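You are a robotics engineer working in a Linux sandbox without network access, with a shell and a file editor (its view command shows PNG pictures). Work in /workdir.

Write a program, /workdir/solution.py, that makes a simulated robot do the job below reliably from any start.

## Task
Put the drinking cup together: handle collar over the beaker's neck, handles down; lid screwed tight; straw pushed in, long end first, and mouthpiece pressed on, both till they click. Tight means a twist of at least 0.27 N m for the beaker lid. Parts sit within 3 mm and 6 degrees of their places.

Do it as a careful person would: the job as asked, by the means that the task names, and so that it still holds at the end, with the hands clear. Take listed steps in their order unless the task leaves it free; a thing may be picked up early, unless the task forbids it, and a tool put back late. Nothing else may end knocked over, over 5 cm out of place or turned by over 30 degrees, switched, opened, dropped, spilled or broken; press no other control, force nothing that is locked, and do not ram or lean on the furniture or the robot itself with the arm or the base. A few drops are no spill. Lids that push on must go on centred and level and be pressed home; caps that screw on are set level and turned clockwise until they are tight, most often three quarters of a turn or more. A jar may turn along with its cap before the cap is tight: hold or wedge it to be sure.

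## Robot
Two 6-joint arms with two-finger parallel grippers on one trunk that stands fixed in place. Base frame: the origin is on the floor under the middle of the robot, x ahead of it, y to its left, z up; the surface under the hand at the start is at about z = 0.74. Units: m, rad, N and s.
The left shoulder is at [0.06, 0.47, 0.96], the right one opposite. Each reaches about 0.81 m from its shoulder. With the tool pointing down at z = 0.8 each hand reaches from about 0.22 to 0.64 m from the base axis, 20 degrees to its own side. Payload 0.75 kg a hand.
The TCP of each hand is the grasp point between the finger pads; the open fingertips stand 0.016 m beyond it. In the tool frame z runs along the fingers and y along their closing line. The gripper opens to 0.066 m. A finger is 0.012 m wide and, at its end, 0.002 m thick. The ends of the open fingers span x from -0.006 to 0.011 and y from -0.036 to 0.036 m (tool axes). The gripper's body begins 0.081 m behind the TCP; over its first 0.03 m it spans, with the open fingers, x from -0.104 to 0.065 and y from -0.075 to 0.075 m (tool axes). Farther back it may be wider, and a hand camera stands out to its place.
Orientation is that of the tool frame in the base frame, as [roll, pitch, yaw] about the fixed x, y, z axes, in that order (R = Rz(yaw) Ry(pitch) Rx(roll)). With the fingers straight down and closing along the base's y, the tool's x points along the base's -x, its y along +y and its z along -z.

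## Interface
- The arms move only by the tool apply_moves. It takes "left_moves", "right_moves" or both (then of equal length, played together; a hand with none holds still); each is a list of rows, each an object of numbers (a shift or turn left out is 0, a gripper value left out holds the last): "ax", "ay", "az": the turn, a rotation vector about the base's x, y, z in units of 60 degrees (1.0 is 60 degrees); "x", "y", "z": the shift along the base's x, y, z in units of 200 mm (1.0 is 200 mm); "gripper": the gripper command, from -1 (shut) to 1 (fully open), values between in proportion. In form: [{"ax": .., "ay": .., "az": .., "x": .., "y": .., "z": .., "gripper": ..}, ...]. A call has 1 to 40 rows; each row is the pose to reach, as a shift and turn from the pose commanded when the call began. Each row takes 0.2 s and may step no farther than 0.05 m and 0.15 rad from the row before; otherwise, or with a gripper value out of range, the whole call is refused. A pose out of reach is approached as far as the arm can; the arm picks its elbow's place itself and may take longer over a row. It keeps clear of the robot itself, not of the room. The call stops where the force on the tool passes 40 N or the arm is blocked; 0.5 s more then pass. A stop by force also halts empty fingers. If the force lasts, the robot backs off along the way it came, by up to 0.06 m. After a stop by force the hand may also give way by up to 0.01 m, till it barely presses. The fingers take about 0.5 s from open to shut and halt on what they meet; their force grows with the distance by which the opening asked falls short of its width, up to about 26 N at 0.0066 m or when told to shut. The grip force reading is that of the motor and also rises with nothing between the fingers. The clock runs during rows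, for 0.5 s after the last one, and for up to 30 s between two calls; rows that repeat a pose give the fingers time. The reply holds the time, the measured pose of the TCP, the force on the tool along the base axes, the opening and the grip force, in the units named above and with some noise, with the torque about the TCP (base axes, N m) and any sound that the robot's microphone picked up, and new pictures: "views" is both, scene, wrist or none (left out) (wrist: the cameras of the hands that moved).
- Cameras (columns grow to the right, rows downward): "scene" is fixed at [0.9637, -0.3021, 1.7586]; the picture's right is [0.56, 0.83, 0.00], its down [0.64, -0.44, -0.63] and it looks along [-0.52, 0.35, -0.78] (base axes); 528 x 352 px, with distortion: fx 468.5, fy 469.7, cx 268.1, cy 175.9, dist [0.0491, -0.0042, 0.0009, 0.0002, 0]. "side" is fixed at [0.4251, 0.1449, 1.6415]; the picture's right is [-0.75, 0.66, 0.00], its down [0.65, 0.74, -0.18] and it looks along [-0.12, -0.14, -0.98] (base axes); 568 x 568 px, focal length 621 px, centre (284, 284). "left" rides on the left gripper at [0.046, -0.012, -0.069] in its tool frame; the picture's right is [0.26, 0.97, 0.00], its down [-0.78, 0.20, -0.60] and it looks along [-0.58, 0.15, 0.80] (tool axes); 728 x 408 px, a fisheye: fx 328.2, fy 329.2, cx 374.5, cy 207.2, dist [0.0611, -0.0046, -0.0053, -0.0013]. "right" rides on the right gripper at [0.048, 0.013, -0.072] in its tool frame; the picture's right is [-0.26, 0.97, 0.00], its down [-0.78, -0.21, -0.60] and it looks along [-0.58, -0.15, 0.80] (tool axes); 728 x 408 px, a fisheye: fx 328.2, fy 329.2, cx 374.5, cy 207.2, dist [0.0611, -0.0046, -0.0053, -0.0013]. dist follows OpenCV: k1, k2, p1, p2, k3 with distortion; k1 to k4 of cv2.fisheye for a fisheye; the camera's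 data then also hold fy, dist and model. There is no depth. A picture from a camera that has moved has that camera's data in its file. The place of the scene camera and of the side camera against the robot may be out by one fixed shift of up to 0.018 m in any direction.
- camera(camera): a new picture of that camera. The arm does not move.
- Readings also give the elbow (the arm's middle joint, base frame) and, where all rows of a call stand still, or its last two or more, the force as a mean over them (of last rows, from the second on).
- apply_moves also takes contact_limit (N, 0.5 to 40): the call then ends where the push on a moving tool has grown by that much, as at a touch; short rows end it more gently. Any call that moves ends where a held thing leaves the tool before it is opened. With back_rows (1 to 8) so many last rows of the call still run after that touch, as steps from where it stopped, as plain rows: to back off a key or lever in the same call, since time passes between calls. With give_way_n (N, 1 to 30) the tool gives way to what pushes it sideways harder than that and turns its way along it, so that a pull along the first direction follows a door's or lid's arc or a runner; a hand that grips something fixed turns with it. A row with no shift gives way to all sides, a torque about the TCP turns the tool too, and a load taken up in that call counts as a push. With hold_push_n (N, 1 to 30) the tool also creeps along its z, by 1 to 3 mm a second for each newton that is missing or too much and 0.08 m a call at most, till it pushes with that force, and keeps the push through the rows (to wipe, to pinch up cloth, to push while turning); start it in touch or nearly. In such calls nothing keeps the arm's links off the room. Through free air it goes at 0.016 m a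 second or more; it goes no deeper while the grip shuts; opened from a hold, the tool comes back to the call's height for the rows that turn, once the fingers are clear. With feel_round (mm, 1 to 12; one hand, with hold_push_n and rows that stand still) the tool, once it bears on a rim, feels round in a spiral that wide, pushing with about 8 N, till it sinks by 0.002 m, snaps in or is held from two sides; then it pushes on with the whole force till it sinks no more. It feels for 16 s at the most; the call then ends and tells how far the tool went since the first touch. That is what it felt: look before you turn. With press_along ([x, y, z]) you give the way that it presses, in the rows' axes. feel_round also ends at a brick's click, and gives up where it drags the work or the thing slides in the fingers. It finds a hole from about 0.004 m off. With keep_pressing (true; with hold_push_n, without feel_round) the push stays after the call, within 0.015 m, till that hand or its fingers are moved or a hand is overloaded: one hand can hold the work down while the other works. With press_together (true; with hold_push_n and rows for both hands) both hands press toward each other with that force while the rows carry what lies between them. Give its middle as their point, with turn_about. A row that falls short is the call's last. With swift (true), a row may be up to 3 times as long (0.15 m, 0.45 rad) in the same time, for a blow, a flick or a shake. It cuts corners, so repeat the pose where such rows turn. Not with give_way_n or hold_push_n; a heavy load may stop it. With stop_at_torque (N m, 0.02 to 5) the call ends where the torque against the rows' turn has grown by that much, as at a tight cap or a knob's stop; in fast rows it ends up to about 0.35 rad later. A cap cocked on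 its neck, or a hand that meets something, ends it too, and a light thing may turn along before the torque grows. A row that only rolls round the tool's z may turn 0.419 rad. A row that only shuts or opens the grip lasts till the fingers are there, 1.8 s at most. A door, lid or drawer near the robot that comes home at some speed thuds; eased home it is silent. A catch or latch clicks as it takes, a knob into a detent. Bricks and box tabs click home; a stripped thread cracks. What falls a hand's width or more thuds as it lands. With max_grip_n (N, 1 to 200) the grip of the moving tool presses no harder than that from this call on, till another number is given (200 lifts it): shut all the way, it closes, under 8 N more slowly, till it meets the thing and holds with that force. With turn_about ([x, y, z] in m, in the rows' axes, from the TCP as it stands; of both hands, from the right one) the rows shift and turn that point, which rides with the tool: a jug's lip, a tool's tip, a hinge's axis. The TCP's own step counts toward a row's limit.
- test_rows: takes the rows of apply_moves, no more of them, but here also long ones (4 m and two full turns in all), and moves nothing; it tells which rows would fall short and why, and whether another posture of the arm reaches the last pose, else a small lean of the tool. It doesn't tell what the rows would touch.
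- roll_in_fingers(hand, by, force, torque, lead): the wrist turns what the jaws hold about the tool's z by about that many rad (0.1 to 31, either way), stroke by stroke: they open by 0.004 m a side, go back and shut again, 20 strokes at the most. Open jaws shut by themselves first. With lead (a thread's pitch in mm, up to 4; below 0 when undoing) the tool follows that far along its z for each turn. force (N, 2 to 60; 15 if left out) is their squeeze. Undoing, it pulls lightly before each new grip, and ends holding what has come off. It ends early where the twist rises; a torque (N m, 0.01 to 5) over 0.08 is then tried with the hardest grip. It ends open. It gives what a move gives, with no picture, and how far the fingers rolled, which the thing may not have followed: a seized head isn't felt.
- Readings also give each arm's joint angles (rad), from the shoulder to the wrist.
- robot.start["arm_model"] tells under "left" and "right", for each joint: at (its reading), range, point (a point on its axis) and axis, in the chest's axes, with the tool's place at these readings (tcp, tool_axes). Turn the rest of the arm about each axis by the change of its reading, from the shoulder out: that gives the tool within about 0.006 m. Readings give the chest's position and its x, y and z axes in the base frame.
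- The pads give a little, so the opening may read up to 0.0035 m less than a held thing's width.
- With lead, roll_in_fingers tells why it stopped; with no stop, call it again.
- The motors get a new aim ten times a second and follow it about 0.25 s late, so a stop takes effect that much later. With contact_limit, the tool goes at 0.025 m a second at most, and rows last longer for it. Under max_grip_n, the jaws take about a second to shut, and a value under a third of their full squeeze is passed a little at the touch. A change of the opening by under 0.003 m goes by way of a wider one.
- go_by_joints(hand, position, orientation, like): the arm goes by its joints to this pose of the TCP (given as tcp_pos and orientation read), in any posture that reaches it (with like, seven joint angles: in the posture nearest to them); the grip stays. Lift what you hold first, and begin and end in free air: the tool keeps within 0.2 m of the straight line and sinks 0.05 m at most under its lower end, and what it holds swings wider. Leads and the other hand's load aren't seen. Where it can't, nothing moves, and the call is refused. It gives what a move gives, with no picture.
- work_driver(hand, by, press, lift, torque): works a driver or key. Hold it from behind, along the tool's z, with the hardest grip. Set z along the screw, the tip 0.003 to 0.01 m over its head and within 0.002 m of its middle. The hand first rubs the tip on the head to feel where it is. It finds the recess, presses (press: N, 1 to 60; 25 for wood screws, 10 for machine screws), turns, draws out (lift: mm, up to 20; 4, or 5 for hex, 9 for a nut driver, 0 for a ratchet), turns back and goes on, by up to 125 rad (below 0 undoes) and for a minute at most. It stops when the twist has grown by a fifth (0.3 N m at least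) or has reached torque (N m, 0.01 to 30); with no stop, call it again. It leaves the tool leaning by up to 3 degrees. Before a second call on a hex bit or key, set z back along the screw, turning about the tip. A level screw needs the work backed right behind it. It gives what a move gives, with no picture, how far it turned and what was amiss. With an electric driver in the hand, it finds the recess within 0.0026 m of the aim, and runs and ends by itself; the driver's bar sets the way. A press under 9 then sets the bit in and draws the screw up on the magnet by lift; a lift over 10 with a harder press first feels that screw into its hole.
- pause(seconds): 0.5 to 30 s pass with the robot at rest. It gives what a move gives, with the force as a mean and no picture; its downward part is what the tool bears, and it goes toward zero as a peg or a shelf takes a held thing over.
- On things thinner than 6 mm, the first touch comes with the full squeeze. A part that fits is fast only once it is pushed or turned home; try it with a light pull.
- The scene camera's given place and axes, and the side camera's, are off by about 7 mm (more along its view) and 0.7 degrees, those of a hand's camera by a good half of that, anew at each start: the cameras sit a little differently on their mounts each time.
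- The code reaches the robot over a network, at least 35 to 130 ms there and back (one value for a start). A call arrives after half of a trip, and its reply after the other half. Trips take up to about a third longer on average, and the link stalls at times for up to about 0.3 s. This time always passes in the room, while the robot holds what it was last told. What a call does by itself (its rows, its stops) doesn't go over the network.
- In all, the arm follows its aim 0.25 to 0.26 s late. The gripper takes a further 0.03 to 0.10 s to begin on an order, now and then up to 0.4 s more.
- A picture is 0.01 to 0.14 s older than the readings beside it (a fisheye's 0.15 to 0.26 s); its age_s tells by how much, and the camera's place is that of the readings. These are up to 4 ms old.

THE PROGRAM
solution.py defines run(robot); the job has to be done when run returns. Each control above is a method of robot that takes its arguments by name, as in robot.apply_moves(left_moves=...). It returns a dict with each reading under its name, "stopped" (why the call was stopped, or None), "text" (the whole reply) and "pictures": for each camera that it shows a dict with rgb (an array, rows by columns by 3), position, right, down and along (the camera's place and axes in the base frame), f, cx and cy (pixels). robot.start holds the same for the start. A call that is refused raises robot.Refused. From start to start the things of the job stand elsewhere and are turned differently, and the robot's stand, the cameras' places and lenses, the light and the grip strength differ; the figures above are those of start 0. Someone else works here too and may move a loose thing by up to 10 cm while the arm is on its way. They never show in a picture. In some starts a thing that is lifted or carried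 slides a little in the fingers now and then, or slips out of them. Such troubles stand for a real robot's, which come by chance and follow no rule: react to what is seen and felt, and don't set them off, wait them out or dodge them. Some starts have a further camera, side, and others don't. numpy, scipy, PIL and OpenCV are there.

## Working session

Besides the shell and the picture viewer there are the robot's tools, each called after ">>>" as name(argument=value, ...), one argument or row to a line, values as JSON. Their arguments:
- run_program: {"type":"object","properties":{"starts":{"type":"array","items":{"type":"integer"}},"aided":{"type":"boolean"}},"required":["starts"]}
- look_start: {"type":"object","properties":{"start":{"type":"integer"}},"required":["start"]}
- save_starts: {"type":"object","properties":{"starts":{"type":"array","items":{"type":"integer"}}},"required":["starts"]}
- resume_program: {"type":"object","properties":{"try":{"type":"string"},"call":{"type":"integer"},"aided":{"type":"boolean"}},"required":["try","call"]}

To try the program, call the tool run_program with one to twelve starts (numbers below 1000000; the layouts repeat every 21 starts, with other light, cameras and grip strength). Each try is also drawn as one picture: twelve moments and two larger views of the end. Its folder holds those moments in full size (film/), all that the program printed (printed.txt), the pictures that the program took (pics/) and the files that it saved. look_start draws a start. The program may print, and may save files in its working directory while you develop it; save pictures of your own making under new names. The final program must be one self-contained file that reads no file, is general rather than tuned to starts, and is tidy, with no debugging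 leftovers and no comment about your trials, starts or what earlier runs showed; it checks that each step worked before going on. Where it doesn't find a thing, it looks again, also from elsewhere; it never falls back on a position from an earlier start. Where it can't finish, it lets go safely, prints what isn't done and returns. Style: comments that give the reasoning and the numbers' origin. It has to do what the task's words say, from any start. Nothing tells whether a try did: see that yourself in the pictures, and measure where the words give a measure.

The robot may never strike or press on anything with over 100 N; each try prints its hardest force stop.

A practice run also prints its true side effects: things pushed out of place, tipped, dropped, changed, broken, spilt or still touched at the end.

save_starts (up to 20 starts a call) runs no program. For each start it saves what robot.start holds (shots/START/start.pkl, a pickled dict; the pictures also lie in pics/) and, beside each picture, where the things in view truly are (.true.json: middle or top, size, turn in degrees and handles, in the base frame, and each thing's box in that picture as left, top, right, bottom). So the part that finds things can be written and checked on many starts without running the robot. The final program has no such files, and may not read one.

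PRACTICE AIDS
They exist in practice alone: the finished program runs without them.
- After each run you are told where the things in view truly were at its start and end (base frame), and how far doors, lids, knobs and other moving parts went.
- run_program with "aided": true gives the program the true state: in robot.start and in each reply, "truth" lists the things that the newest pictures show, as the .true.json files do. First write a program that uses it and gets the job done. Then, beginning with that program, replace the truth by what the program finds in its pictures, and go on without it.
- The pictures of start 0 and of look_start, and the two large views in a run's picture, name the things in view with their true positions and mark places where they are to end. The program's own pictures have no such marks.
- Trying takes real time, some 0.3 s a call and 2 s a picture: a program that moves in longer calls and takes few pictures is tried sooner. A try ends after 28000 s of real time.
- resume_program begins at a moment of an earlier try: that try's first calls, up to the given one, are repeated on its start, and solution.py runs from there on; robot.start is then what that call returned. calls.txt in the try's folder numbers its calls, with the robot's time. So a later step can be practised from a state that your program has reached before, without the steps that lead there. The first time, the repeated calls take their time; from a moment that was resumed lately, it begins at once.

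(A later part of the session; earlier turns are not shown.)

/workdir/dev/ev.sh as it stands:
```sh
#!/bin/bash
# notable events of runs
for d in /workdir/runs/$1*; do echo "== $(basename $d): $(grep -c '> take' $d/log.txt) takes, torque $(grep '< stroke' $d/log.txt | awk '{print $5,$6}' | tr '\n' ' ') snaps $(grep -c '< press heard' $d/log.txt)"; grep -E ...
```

>>> run_program(
  starts=[105,106,107,108,109,110,111,112,113,114,115],
)

```text
start 105: the program ran to its end; ended at 361 s after 282 calls; force stops 0; side effects: none; picture: runs/021_start105/film.png
truly, at the start (base frame, m): drinking beaker middle [0.392, 0.052, 0.789], turned -74.0 degrees; handle collar middle [0.559, 0.17, 0.771], turned -169.0 degrees; beaker lid middle [0.4, 0.181, 0.753], turned -23.0 degrees; valve straw middle [0.468, -0.081, 0.808], turned -61.0 degrees; mouthpiece middle [0.49, -0.119, 0.778], turned -61.0 degrees; foam ball middle [0.476, -0.201, 0.772], turned -87.0 degrees; straw holder middle [0.479, -0.1, 0.756], turned -61.0 degrees; second target rod middle [0.552, -0.196, 0.774], turned to -0.0 degrees (shut 0.0, open 8.0); tumbler middle [0.445, 0.33, 0.786], turned -90.0 degrees; lid middle [0.58, 0.33, 0.9], turned -60.0 degrees; travel mug middle [0.58, 0.33, 0.816], turned -60.0 degrees; foam ball middle [0.641, -0.087, 0.772], turned -83.0 degrees; foam ball middle [0.508, -0.392, 0.773], turned -75.0 degrees; fifth target rod middle [0.567, -0.377, 0.774], turned to 0.0 degrees (shut 0.0, open 8.0); first target rod middle [0.701, -0.08, 0.774], turned to -0.0 degrees (shut 0.0, open 8.0); wooden peg middle [0.43, 0.5, 0.77], turned -90.0 degrees
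truly, at the end (base frame, m): drinking beaker middle [0.385, 0.054, 0.789], turned -83.0 degrees; handle collar middle [0.385, 0.054, 0.793], turned -173.0 degrees; beaker lid middle [0.385, 0.054, 0.837], turned 140.0 degrees; valve straw middle [0.385, 0.054, 0.824], turned -75.0 degrees; mouthpiece middle [0.385, 0.054, 0.893], turned 38.0 degrees; tumbler middle [0.445, 0.33, 0.786], turned -90.0 degrees; lid middle [0.58, 0.33, 0.9], turned -60.0 degrees; foam ball middle [0.476, -0.201, 0.772], turned -87.0 degrees; foam ball middle [0.508, -0.392, 0.773], turned -75.0 degrees; wooden peg middle [0.43, 0.5, 0.77], turned -90.0 degrees; travel mug middle [0.58, 0.33, 0.816], turned -60.0 degrees; second target rod middle [0.552, -0.196, 0.774], turned to -0.0 degrees (shut 0.0, open 8.0); fifth target rod middle [0.567, -0.377, 0.774], turned to 0.0 degrees (shut 0.0, open 8.0); straw holder middle [0.479, -0.1, 0.756], turned -61.0 degrees; wooden peg middle [0.43, 0.57, 0.77], turned -90.0 degrees; wooden peg middle [0.564, 0.482, 0.776], turned -90.0 degrees
truly, parts that move: second target rod turns from 0 (shut) to 8 (open) degrees: -0 at the start, -0 to -0 on the way, -0 at the end; fifth target rod turns from 0 (shut) to 8 (open) degrees: 0 at the start, 0 to 0 on the way, 0 at the end; first target rod turns from 0 (shut) to 8 (open) degrees: -0 at the start, -0 to -0 on the way, -0 at the end; fourth target rod turns from 0 (shut) to 8 (open) degrees: 0 at the start, 0 to 0 on the way, 0 at the end; seventh target button slides from 0 (shut) to 3 (open) mm: -0 at the start, -0 to -0 on the way, -0 at the end; second servo bracket turns from -1 (shut) to 90 (open) degrees: -1.2 at the start, -1.2 to -1.2 on the way, -1.2 at the end

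start 106: the program ran to its end; ended at 330 s after 255 calls; force stops 0; side effects: none; picture: runs/021_start106/film.png
truly, at the start (base frame, m): drinking beaker middle [0.394, -0.024, 0.789], turned 155.0 degrees; handle collar middle [0.527, 0.006, 0.771], turned 115.0 degrees; beaker lid middle [0.385, 0.087, 0.753], turned 100.0 degrees; valve straw middle [0.375, -0.126, 0.808], turned -110.0 degrees; mouthpiece middle [0.36, -0.168, 0.778], turned -110.0 degrees; straw holder middle [0.367, -0.147, 0.756], turned -110.0 degrees; foam ball middle [0.476, -0.301, 0.772], turned -87.0 degrees; tumbler middle [0.445, 0.23, 0.786], turned -90.0 degrees; lid middle [0.58, 0.23, 0.9], turned -60.0 degrees; second target rod middle [0.552, -0.296, 0.774], turned to -0.0 degrees (shut 0.0, open 8.0); travel mug middle [0.58, 0.23, 0.816], turned -60.0 degrees; foam ball middle [0.641, -0.187, 0.772], turned -83.0 degrees
truly, at the end (base frame, m): drinking beaker middle [0.39, -0.027, 0.789], turned 152.0 degrees; handle collar middle [0.39, -0.027, 0.793], turned 100.0 degrees; beaker lid middle [0.39, -0.027, 0.837], turned -83.0 degrees; valve straw middle [0.39, -0.027, 0.824], turned -25.0 degrees; mouthpiece middle [0.39, -0.027, 0.893], turned -115.0 degrees; tumbler middle [0.445, 0.23, 0.786], turned -90.0 degrees; wooden peg middle [0.43, 0.4, 0.77], turned -90.0 degrees; foam ball middle [0.476, -0.301, 0.772], turned -87.0 degrees; lid middle [0.58, 0.23, 0.9], turned -60.0 degrees; straw holder middle [0.367, -0.148, 0.756], turned -109.0 degrees; wooden peg middle [0.43, 0.47, 0.77], turned -90.0 degrees; second target rod middle [0.552, -0.296, 0.774], turned to -0.0 degrees (shut 0.0, open 8.0); travel mug middle [0.58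, 0.23, 0.816], turned -60.0 degrees; wooden peg middle [0.564, 0.382, 0.776], turned -90.0 degrees; foam ball middle [0.508, -0.492, 0.773], turned -75.0 degrees; peg board middle [0.54, 0.43, 0.753], turned -90.0 degrees
truly, parts that move: second target rod turns from 0 (shut) to 8 (open) degrees: -0 at the start, -0 to -0 on the way, -0 at the end; first target rod turns from 0 (shut) to 8 (open) degrees: -0 at the start, -0 to -0 on the way, -0 at the end; fifth target rod turns from 0 (shut) to 8 (open) degrees: 0 at the start, 0 to 0 on the way, 0 at the end

start 107: the program ran to its end; ended at 347 s after 292 calls; force stops 0; side effects: none; picture: runs/021_start107/film.png
truly, at the start (base frame, m): drinking beaker middle [0.395, 0.142, 0.789], turned 115.0 degrees; handle collar middle [0.672, 0.159, 0.771], turned 153.0 degrees; beaker lid middle [0.516, 0.18, 0.753], turned 102.0 degrees; valve straw middle [0.429, 0.038, 0.808], turned -59.0 degrees; mouthpiece middle [0.451, 0.0, 0.778], turned -59.0 degrees; lid middle [0.63, 0.38, 0.9], turned -60.0 degrees; straw holder middle [0.44, 0.019, 0.756], turned -59.0 degrees; foam ball middle [0.526, -0.151, 0.772], turned -87.0 degrees; tumbler middle [0.495, 0.38, 0.786], turned -90.0 degrees; travel mug middle [0.63, 0.38, 0.816], turned -60.0 degrees; second target rod middle [0.602, -0.146, 0.774], turned to -0.0 degrees (shut 0.0, open 8.0); wooden peg middle [0.48, 0.55, 0.77], turned -90.0 degrees; foam ball middle [0.558, -0.342, 0.773], turned -75.0 degrees; wooden peg middle [0.614, 0.532, 0.776], turned -90.0 degrees; foam ball middle [0.691, -0.037, 0.772], turned -83.0 degrees; wooden peg middle [0.48, 0.62, 0.77], turned -90.0 degrees
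truly, at the end (base frame, m): drinking beaker middle [0.388, 0.138, 0.789], turned 101.0 degrees; handle collar middle [0.389, 0.137, 0.793], turned 153.0 degrees; beaker lid middle [0.388, 0.138, 0.837], turned -96.0 degrees; valve straw middle [0.388, 0.138, 0.824], turned -50.0 degrees; mouthpiece middle [0.388, 0.138, 0.893], turned -59.0 degrees; tumbler middle [0.495, 0.38, 0.786], turned -90.0 degrees; lid middle [0.63, 0.38, 0.9], turned -60.0 degrees; foam ball middle [0.558, -0.342, 0.773], turned -75.0 degrees; foam ball middle [0.526, -0.151, 0.772], turned -87.0 degrees; travel mug middle [0.63, 0.38, 0.816], turned -60.0 degrees; fifth target rod middle [0.617, -0.327, 0.774], turned to 0.0 degrees (shut 0.0, open 8.0); foam ball middle [0.515, -0.538, 0.77], turned -53.0 degrees; straw holder middle [0.44, 0.019, 0.756], turned -59.0 degrees; second target rod middle [0.602, -0.146, 0.774], turned to -0.0 degrees (shut 0.0, open 8.0); fourth target rod middle [0.597, -0.477, 0.772], turned to 0.0 degrees (shut 0.0, open 8.0)
truly, parts that move: second target rod turns from 0 (shut) to 8 (open) degrees: -0 at the start, -0 to -0 on the way, -0 at the end; fifth target rod turns from 0 (shut) to 8 (open) degrees: 0 at the start, 0 to 0 on the way, 0 at the end; first target rod turns from 0 (shut) to 8 (open) degrees: -0 at the start, -0 to -0 on the way, -0 at the end; fourth target rod turns from 0 (shut) to 8 (open) degrees: 0 at the start, 0 to 0 on the way, 0 at the end; sixth target button slides from 0 (shut) to 3 (open) mm: -0 at the start, -0 to -0 on the way, -0 at the end; seventh target button slides from 0 (shut) to 3 (open) mm: -0 at the start, -0 to -0 on the way, -0 at the end

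start 108: the program ran to its end; ended at 325 s after 256 calls; force stops 0; side effects: none; picture: runs/021_start108/film.png
truly, at the start (base frame, m): drinking beaker middle [0.391, 0.117, 0.789], turned -51.0 degrees; handle collar middle [0.623, 0.131, 0.771], turned 121.0 degrees; beaker lid middle [0.494, 0.182, 0.753], turned 92.0 degrees; valve straw middle [0.347, 0.006, 0.808], turned -76.0 degrees; mouthpiece middle [0.358, -0.037, 0.778], turned -76.0 degrees; lid middle [0.58, 0.33, 0.9], turned -60.0 degrees; tumbler middle [0.445, 0.33, 0.786], turned -90.0 degrees; straw holder middle [0.353, -0.015, 0.756], turned -76.0 degrees; travel mug middle [0.58, 0.33, 0.816], turned -60.0 degrees; foam ball middle [0.476, -0.201, 0.772], turned -87.0 degrees; wooden peg middle [0.43, 0.5, 0.77], turned -90.0 degrees; wooden peg middle [0.564, 0.482, 0.776], turned -90.0 degrees; second target rod middle [0.552, -0.196, 0.774], turned to -0.0 degrees (shut 0.0, open 8.0); wooden peg middle [0.43, 0.57, 0.77], turned -90.0 degrees; peg board middle [0.54, 0.53, 0.753], turned -90.0 degrees
truly, at the end (base frame, m): drinking beaker middle [0.388, 0.118, 0.789], turned -56.0 degrees; handle collar middle [0.387, 0.119, 0.793], turned 114.0 degrees; beaker lid middle [0.388, 0.118, 0.837], turned -100.0 degrees; valve straw middle [0.388, 0.118, 0.824], turned -65.0 degrees; mouthpiece middle [0.388, 0.118, 0.893], turned -85.0 degrees; tumbler middle [0.445, 0.33, 0.786], turned -90.0 degrees; lid middle [0.58, 0.33, 0.9], turned -60.0 degrees; foam ball middle [0.476, -0.201, 0.772], turned -87.0 degrees; foam ball middle [0.508, -0.392, 0.773], turned -75.0 degrees; wooden peg middle [0.43, 0.5, 0.77], turned -90.0 degrees; travel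 mug middle [0.58, 0.33, 0.816], turned -60.0 degrees; second target rod middle [0.552, -0.196, 0.774], turned to -0.0 degrees (shut 0.0, open 8.0); fifth target rod middle [0.567, -0.377, 0.774], turned to 0.0 degrees (shut 0.0, open 8.0); wooden peg middle [0.43, 0.57, 0.77], turned -90.0 degrees; straw holder middle [0.353, -0.015, 0.756], turned -75.0 degrees; foam ball middle [0.464, -0.588, 0.77], turned -53.0 degrees
truly, parts that move: second target rod turns from 0 (shut) to 8 (open) degrees: -0 at the start, -0 to -0 on the way, -0 at the end; first target rod turns from 0 (shut) to 8 (open) degrees: -0 at the start, -0 to -0 on the way, -0 at the end; fifth target rod turns from 0 (shut) to 8 (open) degrees: 0 at the start, 0 to 0 on the way, 0 at the end; fourth target rod turns from 0 (shut) to 8 (open) degrees: 0 at the start, 0 to 0 on the way, 0 at the end; fifth target button slides from 0 (shut) to 3 (open) mm: -0 at the start, -0 to -0 on the way, -0 at the end; speed dial turns from -40 (shut) to 40 (open) degrees: 40 at the start, 40 to 40 on the way, 40 at the end; seventh target button slides from 0 (shut) to 3 (open) mm: -0 at the start, -0 to -0 on the way, -0 at the end

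start 109: the program ran to its end; ended at 387 s after 288 calls; force stops 0; side effects: none; picture: runs/021_start109/film.png
truly, at the start (base frame, m): drinking beaker middle [0.424, 0.068, 0.789], turned 36.0 degrees; handle collar middle [0.579, 0.093, 0.771], turned -94.0 degrees; beaker lid middle [0.388, 0.232, 0.753], turned 62.0 degrees; valve straw middle [0.48, -0.082, 0.808], turned -91.0 degrees; mouthpiece middle [0.479, -0.126, 0.778], turned -91.0 degrees; lid middle [0.58, 0.33, 0.9], turned -60.0 degrees; tumbler middle [0.445, 0.33, 0.786], turned -90.0 degrees; foam ball middle [0.476, -0.201, 0.772], turned -87.0 degrees; straw holder middle [0.48, -0.104, 0.756], turned -91.0 degrees; travel mug middle [0.58, 0.33, 0.816], turned -60.0 degrees; second target rod middle [0.552, -0.196, 0.774], turned to -0.0 degrees (shut 0.0, open 8.0); wooden peg middle [0.43, 0.5, 0.77], turned -90.0 degrees; foam ball middle [0.641, -0.087, 0.772], turned -83.0 degrees; wooden peg middle [0.564, 0.482, 0.776], turned -90.0 degrees; foam ball middle [0.508, -0.392, 0.773], turned -75.0 degrees; fifth target rod middle [0.567, -0.377, 0.774], turned to 0.0 degrees (shut 0.0, open 8.0)
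truly, at the end (base frame, m): drinking beaker middle [0.427, 0.066, 0.789], turned 29.0 degrees; handle collar middle [0.428, 0.067, 0.793], turned -95.0 degrees; beaker lid middle [0.427, 0.066, 0.837], turned -125.0 degrees; valve straw middle [0.427, 0.066, 0.824], turned -100.0 degrees; mouthpiece middle [0.427, 0.066, 0.893], turned 4.0 degrees; tumbler middle [0.445, 0.33, 0.786], turned -90.0 degrees; lid middle [0.58, 0.33, 0.9], turned -60.0 degrees; foam ball middle [0.476, -0.201, 0.772], turned -87.0 degrees; foam ball middle [0.508, -0.392, 0.773], turned -75.0 degrees; wooden peg middle [0.43, 0.5, 0.77], turned -90.0 degrees; travel mug middle [0.58, 0.33, 0.816], turned -60.0 degrees; second target rod middle [0.552, -0.196, 0.774], turned to -0.0 degrees (shut 0.0, open 8.0); fifth target rod middle [0.567, -0.377, 0.774], turned to 0.0 degrees (shut 0.0, open 8.0); straw holder middle [0.479, -0.107, 0.756], turned -91.0 degrees; foam ball middle [0.464, -0.588, 0.77], turned -53.0 degrees; fourth target rod middle [0.547, -0.527, 0.772], turned to 0.0 degrees (shut 0.0, open 8.0)
truly, parts that move: second target rod turns from 0 (shut) to 8 (open) degrees: -0 at the start, -0 to -0 on the way, -0 at the end; fifth target rod turns from 0 (shut) to 8 (open) degrees: 0 at the start, 0 to 0 on the way, 0 at the end; first target rod turns from 0 (shut) to 8 (open) degrees: -0 at the start, -0 to -0 on the way, -0 at the end; fourth target rod turns from 0 (shut) to 8 (open) degrees: 0 at the start, 0 to 0 on the way, 0 at the end; seventh target button slides from 0 (shut) to 3 (open) mm: -0 at the start, -0 to -0 on the way, -0 at the end; sixth target button slides from 0 (shut) to 3 (open) mm: -0 at the start, -0 to -0 on the way, -0 at the end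; speed dial turns from -40 (shut) to 40 (open) degrees: 40 at the start, 40 to 40 on the way, 40 at the end; fifth target button slides from 0 (shut) to 3 (open) mm: -0 at the start, -0 to -0 on the way, -0 at the end

start 110: the program ran to its end; ended at 389 s after 279 calls; force stops 0; side effects: none; picture: runs/021_start110/film.png
truly, at the start (base frame, m): drinking beaker middle [0.352, -0.076, 0.789], turned 76.0 degrees; handle collar middle [0.6, 0.026, 0.771], turned -148.0 degrees; beaker lid middle [0.429, 0.132, 0.753], turned -67.0 degrees; valve straw middle [0.484, -0.127, 0.808], turned -83.0 degrees; mouthpiece middle [0.489, -0.171, 0.778], turned -83.0 degrees; foam ball middle [0.476, -0.301, 0.772], turned -87.0 degrees; second target rod middle [0.552, -0.296, 0.774], turned to -0.0 degrees (shut 0.0, open 8.0); straw holder middle [0.487, -0.149, 0.756], turned -83.0 degrees; tumbler middle [0.445, 0.23, 0.786], turned -90.0 degrees; lid middle [0.58, 0.23, 0.9], turned -60.0 degrees; foam ball middle [0.508, -0.492, 0.773], turned -75.0 degrees; foam ball middle [0.641, -0.187, 0.772], turned -83.0 degrees; fifth target rod middle [0.567, -0.477, 0.774], turned to 0.0 degrees (shut 0.0, open 8.0); travel mug middle [0.58, 0.23, 0.816], turned -60.0 degrees; first target rod middle [0.701, -0.18, 0.774], turned to -0.0 degrees (shut 0.0, open 8.0)
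truly, at the end (base frame, m): drinking beaker middle [0.351, -0.08, 0.789], turned 70.0 degrees; handle collar middle [0.35, -0.079, 0.793], turned -173.0 degrees; beaker lid middle [0.351, -0.08, 0.837], turned 72.0 degrees; valve straw middle [0.351, -0.08, 0.824], turned -75.0 degrees; mouthpiece middle [0.351, -0.08, 0.893], turned -65.0 degrees; tumbler middle [0.445, 0.23, 0.786], turned -90.0 degrees; wooden peg middle [0.43, 0.4, 0.77], turned -90.0 degrees; foam ball middle [0.476, -0.301, 0.772], turned -87.0 degrees; lid middle [0.58, 0.23, 0.9], turned -60.0 degrees; wooden peg middle [0.43, 0.47, 0.77], turned -90.0 degrees; second target rod middle [0.552, -0.296, 0.774], turned to -0.0 degrees (shut 0.0, open 8.0); travel mug middle [0.58, 0.23, 0.816], turned -60.0 degrees; straw holder middle [0.486, -0.15, 0.756], turned -84.0 degrees; wooden peg middle [0.564, 0.382, 0.776], turned -90.0 degrees; foam ball middle [0.508, -0.492, 0.773], turned -75.0 degrees; peg board middle [0.54, 0.43, 0.753], turned -90.0 degrees
truly, parts that move: second target rod turns from 0 (shut) to 8 (open) degrees: -0 at the start, -0 to -0 on the way, -0 at the end; fifth target rod turns from 0 (shut) to 8 (open) degrees: 0 at the start, 0 to 0 on the way, 0 at the end; first target rod turns from 0 (shut) to 8 (open) degrees: -0 at the start, -0 to -0 on the way, -0 at the end; second servo bracket turns from -1 (shut) to 90 (open) degrees: -1.2 at the start, -1.2 to -1.2 on the way, -1.2 at the end

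start 111: the program ran to its end; ended at 319 s after 242 calls; force stops 0; side effects: none; picture: runs/021_start111/film.png
truly, at the start (base frame, m): drinking beaker middle [0.392, 0.047, 0.789], turned -107.0 degrees; handle collar middle [0.679, 0.132, 0.771], turned -56.0 degrees; beaker lid middle [0.496, 0.123, 0.753], turned 170.0 degrees; valve straw middle [0.329, -0.037, 0.808], turned -102.0 degrees; mouthpiece middle [0.32, -0.08, 0.778], turned -102.0 degrees; straw holder middle [0.324, -0.058, 0.756], turned -102.0 degrees; foam ball middle [0.476, -0.201, 0.772], turned -87.0 degrees; tumbler middle [0.445, 0.33, 0.786], turned -90.0 degrees; lid middle [0.58, 0.33, 0.9], turned -60.0 degrees; second target rod middle [0.552, -0.196, 0.774], turned to -0.0 degrees (shut 0.0, open 8.0); travel mug middle [0.58, 0.33, 0.816], turned -60.0 degrees; foam ball middle [0.641, -0.087, 0.772], turned -83.0 degrees; foam ball middle [0.508, -0.392, 0.773], turned -75.0 degrees; fifth target rod middle [0.567, -0.377, 0.774], turned to 0.0 degrees (shut 0.0, open 8.0); first target rod middle [0.701, -0.08, 0.774], turned to -0.0 degrees (shut 0.0, open 8.0)
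truly, at the end (base frame, m): drinking beaker middle [0.39, 0.047, 0.789], turned -114.0 degrees; handle collar middle [0.39, 0.046, 0.793], turned -19.0 degrees; beaker lid middle [0.39, 0.047, 0.837], turned -23.0 degrees; valve straw middle [0.39, 0.047, 0.824], turned -87.0 degrees; mouthpiece middle [0.39, 0.047, 0.893], turned -96.0 degrees; tumbler middle [0.445, 0.33, 0.786], turned -90.0 degrees; lid middle [0.58, 0.33, 0.9], turned -60.0 degrees; foam ball middle [0.476, -0.201, 0.772], turned -87.0 degrees; foam ball middle [0.508, -0.392, 0.773], turned -75.0 degrees; wooden peg middle [0.43, 0.5, 0.77], turned -90.0 degrees; travel mug middle [0.58, 0.33, 0.816], turned -60.0 degrees; straw holder middle [0.325, -0.058, 0.756], turned -102.0 degrees; second target rod middle [0.552, -0.196, 0.774], turned to -0.0 degrees (shut 0.0, open 8.0); fifth target rod middle [0.567, -0.377, 0.774], turned to 0.0 degrees (shut 0.0, open 8.0); wooden peg middle [0.43, 0.57, 0.77], turned -90.0 degrees; wooden peg middle [0.564, 0.482, 0.776], turned -90.0 degrees
truly, parts that move: second target rod turns from 0 (shut) to 8 (open) degrees: -0 at the start, -0 to -0 on the way, -0 at the end; fifth target rod turns from 0 (shut) to 8 (open) degrees: 0 at the start, 0 to 0 on the way, 0 at the end; first target rod turns from 0 (shut) to 8 (open) degrees: -0 at the start, -0 to -0 on the way, -0 at the end; seventh target button slides from 0 (shut) to 3 (open) mm: -0 at the start, -0 to -0 on the way, -0 at the end; sixth target button slides from 0 (shut) to 3 (open) mm: -0 at the start, -0 to -0 on the way, -0 at the end; speed dial turns from -40 (shut) to 40 (open) degrees: 40 at the start, 40 to 40 on the way, 40 at the end; fourth target rod turns from 0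 (shut) to 8 (open) degrees: 0 at the start, 0 to 0 on the way, 0 at the end

start 112: the program ran to its end; ended at 350 s after 277 calls; force stops 0; side effects: none; picture: runs/021_start112/film.png
truly, at the start (base frame, m): drinking beaker middle [0.428, 0.056, 0.789], turned 4.0 degrees; handle collar middle [0.587, 0.193, 0.771], turned -38.0 degrees; beaker lid middle [0.445, 0.17, 0.753], turned 11.0 degrees; valve straw middle [0.308, 0.017, 0.808], turned -69.0 degrees; mouthpiece middle [0.324, -0.024, 0.778], turned -69.0 degrees; straw holder middle [0.316, -0.003, 0.756], turned -69.0 degrees; lid middle [0.58, 0.33, 0.9], turned -60.0 degrees; foam ball middle [0.476, -0.201, 0.772], turned -87.0 degrees; tumbler middle [0.445, 0.33, 0.786], turned -90.0 degrees; second target rod middle [0.552, -0.196, 0.774], turned to -0.0 degrees (shut 0.0, open 8.0); travel mug middle [0.58, 0.33, 0.816], turned -60.0 degrees; wooden peg middle [0.43, 0.5, 0.77], turned -90.0 degrees; foam ball middle [0.641, -0.087, 0.772], turned -83.0 degrees; foam ball middle [0.508, -0.392, 0.773], turned -75.0 degrees; wooden peg middle [0.564, 0.482, 0.776], turned -90.0 degrees; fifth target rod middle [0.567, -0.377, 0.774], turned to 0.0 degrees (shut 0.0, open 8.0)
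truly, at the end (base frame, m): drinking beaker middle [0.424, 0.059, 0.789], turned 1.0 degrees; handle collar middle [0.425, 0.059, 0.793], turned -48.0 degrees; beaker lid middle [0.424, 0.059, 0.837], turned -174.0 degrees; valve straw middle [0.424, 0.059, 0.824], turned -2.0 degrees; mouthpiece middle [0.424, 0.059, 0.893], turned -66.0 degrees; tumbler middle [0.445, 0.33, 0.786], turned -90.0 degrees; lid middle [0.58, 0.33, 0.9], turned -60.0 degrees; foam ball middle [0.476, -0.201, 0.772], turned -87.0 degrees; foam ball middle [0.508, -0.392, 0.773], turned -75.0 degrees; wooden peg middle [0.43, 0.5, 0.77], turned -90.0 degrees; travel mug middle [0.58, 0.33, 0.816], turned -60.0 degrees; second target rod middle [0.552, -0.196, 0.774], turned to -0.0 degrees (shut 0.0, open 8.0); fifth target rod middle [0.567, -0.377, 0.774], turned to 0.0 degrees (shut 0.0, open 8.0); wooden peg middle [0.43, 0.57, 0.77], turned -90.0 degrees; straw holder middle [0.316, -0.003, 0.756], turned -69.0 degrees; fourth target rod middle [0.547, -0.527, 0.772], turned to 0.0 degrees (shut 0.0, open 8.0)
truly, parts that move: second target rod turns from 0 (shut) to 8 (open) degrees: -0 at the start, -0 to -0 on the way, -0 at the end; fifth target rod turns from 0 (shut) to 8 (open) degrees: 0 at the start, 0 to 0 on the way, 0 at the end; first target rod turns from 0 (shut) to 8 (open) degrees: -0 at the start, -0 to -0 on the way, -0 at the end; fourth target rod turns from 0 (shut) to 8 (open) degrees: 0 at the start, 0 to 0 on the way, 0 at the end; seventh target button slides from 0 (shut) to 3 (open) mm: -0 at the start, -0 to -0 on the way, -0 at the end; sixth target button slides from 0 (shut) to 3 (open) mm: -0 at the start, -0 to -0 on the way, -0 at the end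; speed dial turns from -40 (shut) to 40 (open) degrees: 40 at the start, 40 to 40 on the way, 40 at the end; fifth target button slides from 0 (shut) to 3 (open) mm: -0 at the start, -0 to -0 on the way, -0 at the end

start 113: the program ran to its end; ended at 363 s after 287 calls; force stops 0; side effects: none; picture: runs/021_start113/film.png
truly, at the start (base frame, m): drinking beaker middle [0.456, 0.035, 0.789], turned 170.0 degrees; handle collar middle [0.567, 0.1, 0.771], turned -78.0 degrees; beaker lid middle [0.466, 0.152, 0.753], turned -14.0 degrees; valve straw middle [0.415, -0.067, 0.808], turned -103.0 degrees; mouthpiece middle [0.405, -0.11, 0.778], turned -103.0 degrees; straw holder middle [0.41, -0.089, 0.756], turned -103.0 degrees; foam ball middle [0.476, -0.201, 0.772], turned -87.0 degrees; tumbler middle [0.445, 0.33, 0.786], turned -90.0 degrees; lid middle [0.58, 0.33, 0.9], turned -60.0 degrees; second target rod middle [0.552, -0.196, 0.774], turned to -0.0 degrees (shut 0.0, open 8.0); travel mug middle [0.58, 0.33, 0.816], turned -60.0 degrees; foam ball middle [0.641, -0.087, 0.772], turned -83.0 degrees; foam ball middle [0.508, -0.392, 0.773], turned -75.0 degrees; fifth target rod middle [0.567, -0.377, 0.774], turned to 0.0 degrees (shut 0.0, open 8.0)
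truly, at the end (base frame, m): drinking beaker middle [0.379, 0.029, 0.789], turned 158.0 degrees; handle collar middle [0.379, 0.028, 0.793], turned -87.0 degrees; beaker lid middle [0.379, 0.029, 0.837], turned 148.0 degrees; valve straw middle [0.379, 0.029, 0.824], turned -136.0 degrees; mouthpiece middle [0.379, 0.029, 0.893], turned -97.0 degrees; tumbler middle [0.445, 0.33, 0.786], turned -90.0 degrees; lid middle [0.58, 0.33, 0.9], turned -60.0 degrees; foam ball middle [0.476, -0.201, 0.772], turned -87.0 degrees; foam ball middle [0.508, -0.392, 0.773], turned -75.0 degrees; wooden peg middle [0.43, 0.5, 0.77], turned -90.0 degrees; travel mug middle [0.58, 0.33, 0.816], turned -60.0 degrees; straw holder middle [0.41, -0.089, 0.756], turned -103.0 degrees; second target rod middle [0.552, -0.196, 0.774], turned to -0.0 degrees (shut 0.0, open 8.0); fifth target rod middle [0.567, -0.377, 0.774], turned to 0.0 degrees (shut 0.0, open 8.0); foam ball middle [0.464, -0.588, 0.77], turned -53.0 degrees; fourth target rod middle [0.547, -0.527, 0.772], turned to 0.0 degrees (shut 0.0, open 8.0)
truly, parts that move: second target rod turns from 0 (shut) to 8 (open) degrees: -0 at the start, -0 to -0 on the way, -0 at the end; fifth target rod turns from 0 (shut) to 8 (open) degrees: 0 at the start, 0 to 0 on the way, 0 at the end; first target rod turns from 0 (shut) to 8 (open) degrees: -0 at the start, -0 to -0 on the way, -0 at the end; fourth target rod turns from 0 (shut) to 8 (open) degrees: 0 at the start, 0 to 0 on the way, 0 at the end; seventh target button slides from 0 (shut) to 3 (open) mm: -0 at the start, -0 to -0 on the way, -0 at the end

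start 114: the program ran to its end; ended at 420 s after 345 calls; force stops 0; side effects: none; picture: runs/021_start114/film.png
truly, at the start (base frame, m): drinking beaker middle [0.263, -0.046, 0.789], turned -77.0 degrees; handle collar middle [0.681, 0.181, 0.771], turned 153.0 degrees; beaker lid middle [0.461, 0.227, 0.753], turned 79.0 degrees; valve straw middle [0.278, 0.11, 0.808], turned -50.0 degrees; mouthpiece middle [0.306, 0.076, 0.778], turned -50.0 degrees; foam ball middle [0.476, -0.101, 0.772], turned -87.0 degrees; straw holder middle [0.292, 0.093, 0.756], turned -50.0 degrees; second target rod middle [0.552, -0.096, 0.774], turned to -0.0 degrees (shut 0.0, open 8.0); foam ball middle [0.508, -0.292, 0.773], turned -75.0 degrees; lid middle [0.58, 0.43, 0.9], turned -60.0 degrees; fifth target rod middle [0.567, -0.277, 0.774], turned to 0.0 degrees (shut 0.0, open 8.0); foam ball middle [0.641, 0.013, 0.772], turned -83.0 degrees; tumbler middle [0.445, 0.43, 0.786], turned -90.0 degrees; first target rod middle [0.701, 0.02, 0.774], turned to -0.0 degrees (shut 0.0, open 8.0); travel mug middle [0.58, 0.43, 0.816], turned -60.0 degrees
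truly, at the end (base frame, m): drinking beaker middle [0.264, -0.051, 0.789], turned -86.0 degrees; handle collar middle [0.265, -0.051, 0.793], turned 34.0 degrees; beaker lid middle [0.264, -0.051, 0.837], turned -116.0 degrees; valve straw middle [0.264, -0.051, 0.824], turned -52.0 degrees; mouthpiece middle [0.264, -0.051, 0.893], turned -47.0 degrees; tumbler middle [0.445, 0.43, 0.786], turned -90.0 degrees; foam ball middle [0.508, -0.292, 0.773], turned -75.0 degrees; lid middle [0.58, 0.43, 0.9], turned -60.0 degrees; straw holder middle [0.292, 0.093, 0.756], turned -51.0 degrees; foam ball middle [0.465, -0.488, 0.77], turned -53.0 degrees; fifth target rod middle [0.567, -0.277, 0.774], turned to 0.0 degrees (shut 0.0, open 8.0); foam ball middle [0.476, -0.101, 0.772], turned -87.0 degrees; fourth target rod middle [0.547, -0.427, 0.772], turned to 0.0 degrees (shut 0.0, open 8.0); travel mug middle [0.58, 0.43, 0.816], turned -60.0 degrees; foam ball middle [0.47, -0.577, 0.783], turned -57.0 degrees; second target rod middle [0.552, -0.096, 0.774], turned to -0.0 degrees (shut 0.0, open 8.0)
truly, parts that move: second target rod turns from 0 (shut) to 8 (open) degrees: -0 at the start, -0 to -0 on the way, -0 at the end; fifth target rod turns from 0 (shut) to 8 (open) degrees: 0 at the start, 0 to 0 on the way, 0 at the end; first target rod turns from 0 (shut) to 8 (open) degrees: -0 at the start, -0 to -0 on the way, -0 at the end; fourth target rod turns from 0 (shut) to 8 (open) degrees: 0 at the start, 0 to 0 on the way, 0 at the end; sixth target rod turns from 0 (shut) to 8 (open) degrees: 0 at the start, 0 to 0 on the way, 0 at the end; seventh target button slides from 0 (shut) to 3 (open) mm: -0 at the start, -0 to -0 on the way, -0 at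 the end; first servo bracket turns from -2 (shut) to 90 (open) degrees: -1.6 at the start, -1.6 to -1.6 on the way, -1.6 at the end; sixth target button slides from 0 (shut) to 3 (open) mm: -0 at the start, -0 to -0 on the way, -0 at the end

start 115: the program ran to its end; ended at 337 s after 268 calls; force stops 0; side effects: none; picture: runs/021_start115/film.png
truly, at the start (base frame, m): drinking beaker middle [0.354, 0.009, 0.789], turned 71.0 degrees; handle collar middle [0.531, 0.133, 0.771], turned -160.0 degrees; beaker lid middle [0.397, 0.2, 0.753], turned -163.0 degrees; valve straw middle [0.381, -0.095, 0.808], turned -79.0 degrees; mouthpiece middle [0.389, -0.138, 0.778], turned -79.0 degrees; straw holder middle [0.385, -0.116, 0.756], turned -79.0 degrees; foam ball middle [0.476, -0.201, 0.772], turned -87.0 degrees; tumbler middle [0.445, 0.33, 0.786], turned -90.0 degrees; second target rod middle [0.552, -0.196, 0.774], turned to -0.0 degrees (shut 0.0, open 8.0); lid middle [0.58, 0.33, 0.9], turned -60.0 degrees; travel mug middle [0.58, 0.33, 0.816], turned -60.0 degrees; foam ball middle [0.641, -0.087, 0.772], turned -83.0 degrees; foam ball middle [0.508, -0.392, 0.773], turned -75.0 degrees; fifth target rod middle [0.567, -0.377, 0.774], turned to 0.0 degrees (shut 0.0, open 8.0); first target rod middle [0.701, -0.08, 0.774], turned to -0.0 degrees (shut 0.0, open 8.0)
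truly, at the end (base frame, m): drinking beaker middle [0.35, 0.013, 0.789], turned 65.0 degrees; handle collar middle [0.349, 0.013, 0.793], turned -164.0 degrees; beaker lid middle [0.35, 0.013, 0.837], turned -5.0 degrees; valve straw middle [0.35, 0.013, 0.824], turned -80.0 degrees; mouthpiece middle [0.35, 0.013, 0.893], turned -72.0 degrees; tumbler middle [0.445, 0.33, 0.786], turned -90.0 degrees; lid middle [0.58, 0.33, 0.9], turned -60.0 degrees; foam ball middle [0.476, -0.201, 0.772], turned -87.0 degrees; straw holder middle [0.385, -0.117, 0.756], turned -79.0 degrees; foam ball middle [0.508, -0.392, 0.773], turned -75.0 degrees; wooden peg middle [0.43, 0.5, 0.77], turned -90.0 degrees; travel mug middle [0.58, 0.33, 0.816], turned -60.0 degrees; second target rod middle [0.552, -0.196, 0.774], turned to -0.0 degrees (shut 0.0, open 8.0); fifth target rod middle [0.567, -0.377, 0.774], turned to 0.0 degrees (shut 0.0, open 8.0); wooden peg middle [0.43, 0.57, 0.77], turned -90.0 degrees; wooden peg middle [0.564, 0.482, 0.776], turned -90.0 degrees
truly, parts that move: second target rod turns from 0 (shut) to 8 (open) degrees: -0 at the start, -0 to -0 on the way, -0 at the end; fifth target rod turns from 0 (shut) to 8 (open) degrees: 0 at the start, 0 to 0 on the way, 0 at the end; first target rod turns from 0 (shut) to 8 (open) degrees: -0 at the start, -0 to -0 on the way, -0 at the end; fourth target rod turns from 0 (shut) to 8 (open) degrees: 0 at the start, 0 to 0 on the way, 0 at the end; seventh target button slides from 0 (shut) to 3 (open) mm: -0 at the start, -0 to -0 on the way, -0 at the end; sixth target rod turns from 0 (shut) to 8 (open) degrees: 0 at the start, 0 to 0 on the way, 0 at the end
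```

```bash
cd /workdir && dev/ev.sh 021 8; grep -h '< inspect' runs/021*/log.txt | cut -c1-170; ls runs/021_start105
```

```text
== 021_start105: 5 takes, torque False 0.05 True 0.42  snaps 2
[25 34s] PRINT Setback: the collar isn't where it was
[35 52s] PRINT locate collar 3 ('kept', None, 0, ([515., 119., 771.])) None
[248 324s] < enter False None
[257 331s] < enter False None
== 021_start106: 4 takes, torque False 0.07 True 0.54  snaps 2
== 021_start107: 4 takes, torque False 0.03 True 0.47  snaps 2
== 021_start108: 4 takes, torque False 0.12 True 0.42  snaps 2
== 021_start109: 5 takes, torque False 0.10 True 0.53  snaps 2
[33 48s]   TEXT apply_moves stopped in row 8 (left hand): the held thing left the tool; the commanded pose is now the measured one
[33 48s] PRINT Setback: the left hand fell short: stopped in row 8 (left hand): the held thing left the tool; the commanded pose is now the measured o
[46 71s] PRINT locate collar 3 ('kept', None, 0, ([582., 100., 771.])) None
== 021_start110: 5 takes, torque False -0.01 True 0.36  snaps 2
[67 88s] PRINT Setback: the lid isn't where it was
[78 108s] PRINT locate lid 3 ('kept', None, 0, ([397., 86., 753.])) None
== 021_start111: 4 takes, torque False 0.03 True 0.35  snaps 2
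== 021_start112: 4 takes, torque False 0.09 True 0.41  snaps 2
== 021_start113: 5 takes, torque False 0.13 True 0.46  snaps 2
[24 34s] PRINT Setback: the beaker isn't where it was
[224 285s] < enter False None
== 021_start114: 5 takes, torque False 0.03 True 0.45  snaps 2
[73 90s] PRINT Setback: the fingers didn't get round the lid
[82 104s] PRINT locate lid 3 ('kept', None, 0, ([455., 225., 753.])) None
[132 159s] < enter False None
== 021_start115: 4 takes, torque False 0.08 True 0.52  snaps 2
[280 352s] < inspect col[-0.2 0. 23. ]0.4 lid[-0.5 -0.4 83.7]0.1 str[-0.2 -0.1 18.2]0.2 mou[-0.5 -0.3 138.4]1.6
[253 322s] < inspect col[0.1 0.1 22.8]0.1 lid[0.2 -0.4 83.8]0.6 str[0.7 -0.4 18.5]0.3 mou[0.3 -0.4 138.7]0.6
[290 341s] < inspect col[0.6 -0.4 23. ]0.2 lid[0.3 0.1 83.8]0.6 str[0.2 0.3 18.3]0.3 mou[0.4 -0.1 138.2]0.9
[254 316s] < inspect col[-0.5 0.2 22.8]0.2 lid[0.1 -0.2 83.8]0.1 str[-0.3 -1.6 18.3]0.8 mou[0.2 -0.5 138.5]0.4
[286 379s] < inspect col[0.9 0.7 22.9]0.1 lid[0.2 0. 83.9]0.2 str[0.5 0.1 18.5]0.2 mou[0.2 -0.2 138.8]0.1
[277 380s] < inspect col[-0.6 0.2 22.8]0.0 lid[0.1 0. 83.7]0.0 str[0.8 -1.3 18.3]0.8 mou[0.2 0.1 138.4]0.3
[240 311s] < inspect col[0.7 -0.4 22.9]0.1 lid[-0.2 -0.3 83.9]0.4 str[0.8 -0.4 18.6]0.5 mou[-0.2 -0.4 138.8]0.3
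[275 342s] < inspect col[0.5 -0.5 23.2]0.4 lid[-0.3 -0.6 84.2]0.3 str[-0.4 -0.1 18.8]0.4 mou[-0.6 -0.9 139. ]0.1
[285 355s] < inspect col[0.1 -0.6 22.9]0.2 lid[0.1 0. 83.8]0.5 str[0.4 0.7 18.5]0.5 mou[0.3 -0. 138.6]0.8
[343 410s] < inspect col[0.3 0.6 22. ]0.2 lid[-0.3 0.7 83.1]0.1 str[0.2 0.8 17.6]0.3 mou[-0.3 0.6 137.9]0.5
[266 328s] < inspect col[-1.3 0.3 23.4]0.3 lid[-0.2 -0. 84.2]0.2 str[-0.1 1.2 19. ]0.6 mou[-0.3 -0.3 139.2]0.4
calls.pkl
calls.txt
film
film.png
log.txt
ov
pics
printed.txt
snaps.pkl
solution.py
```

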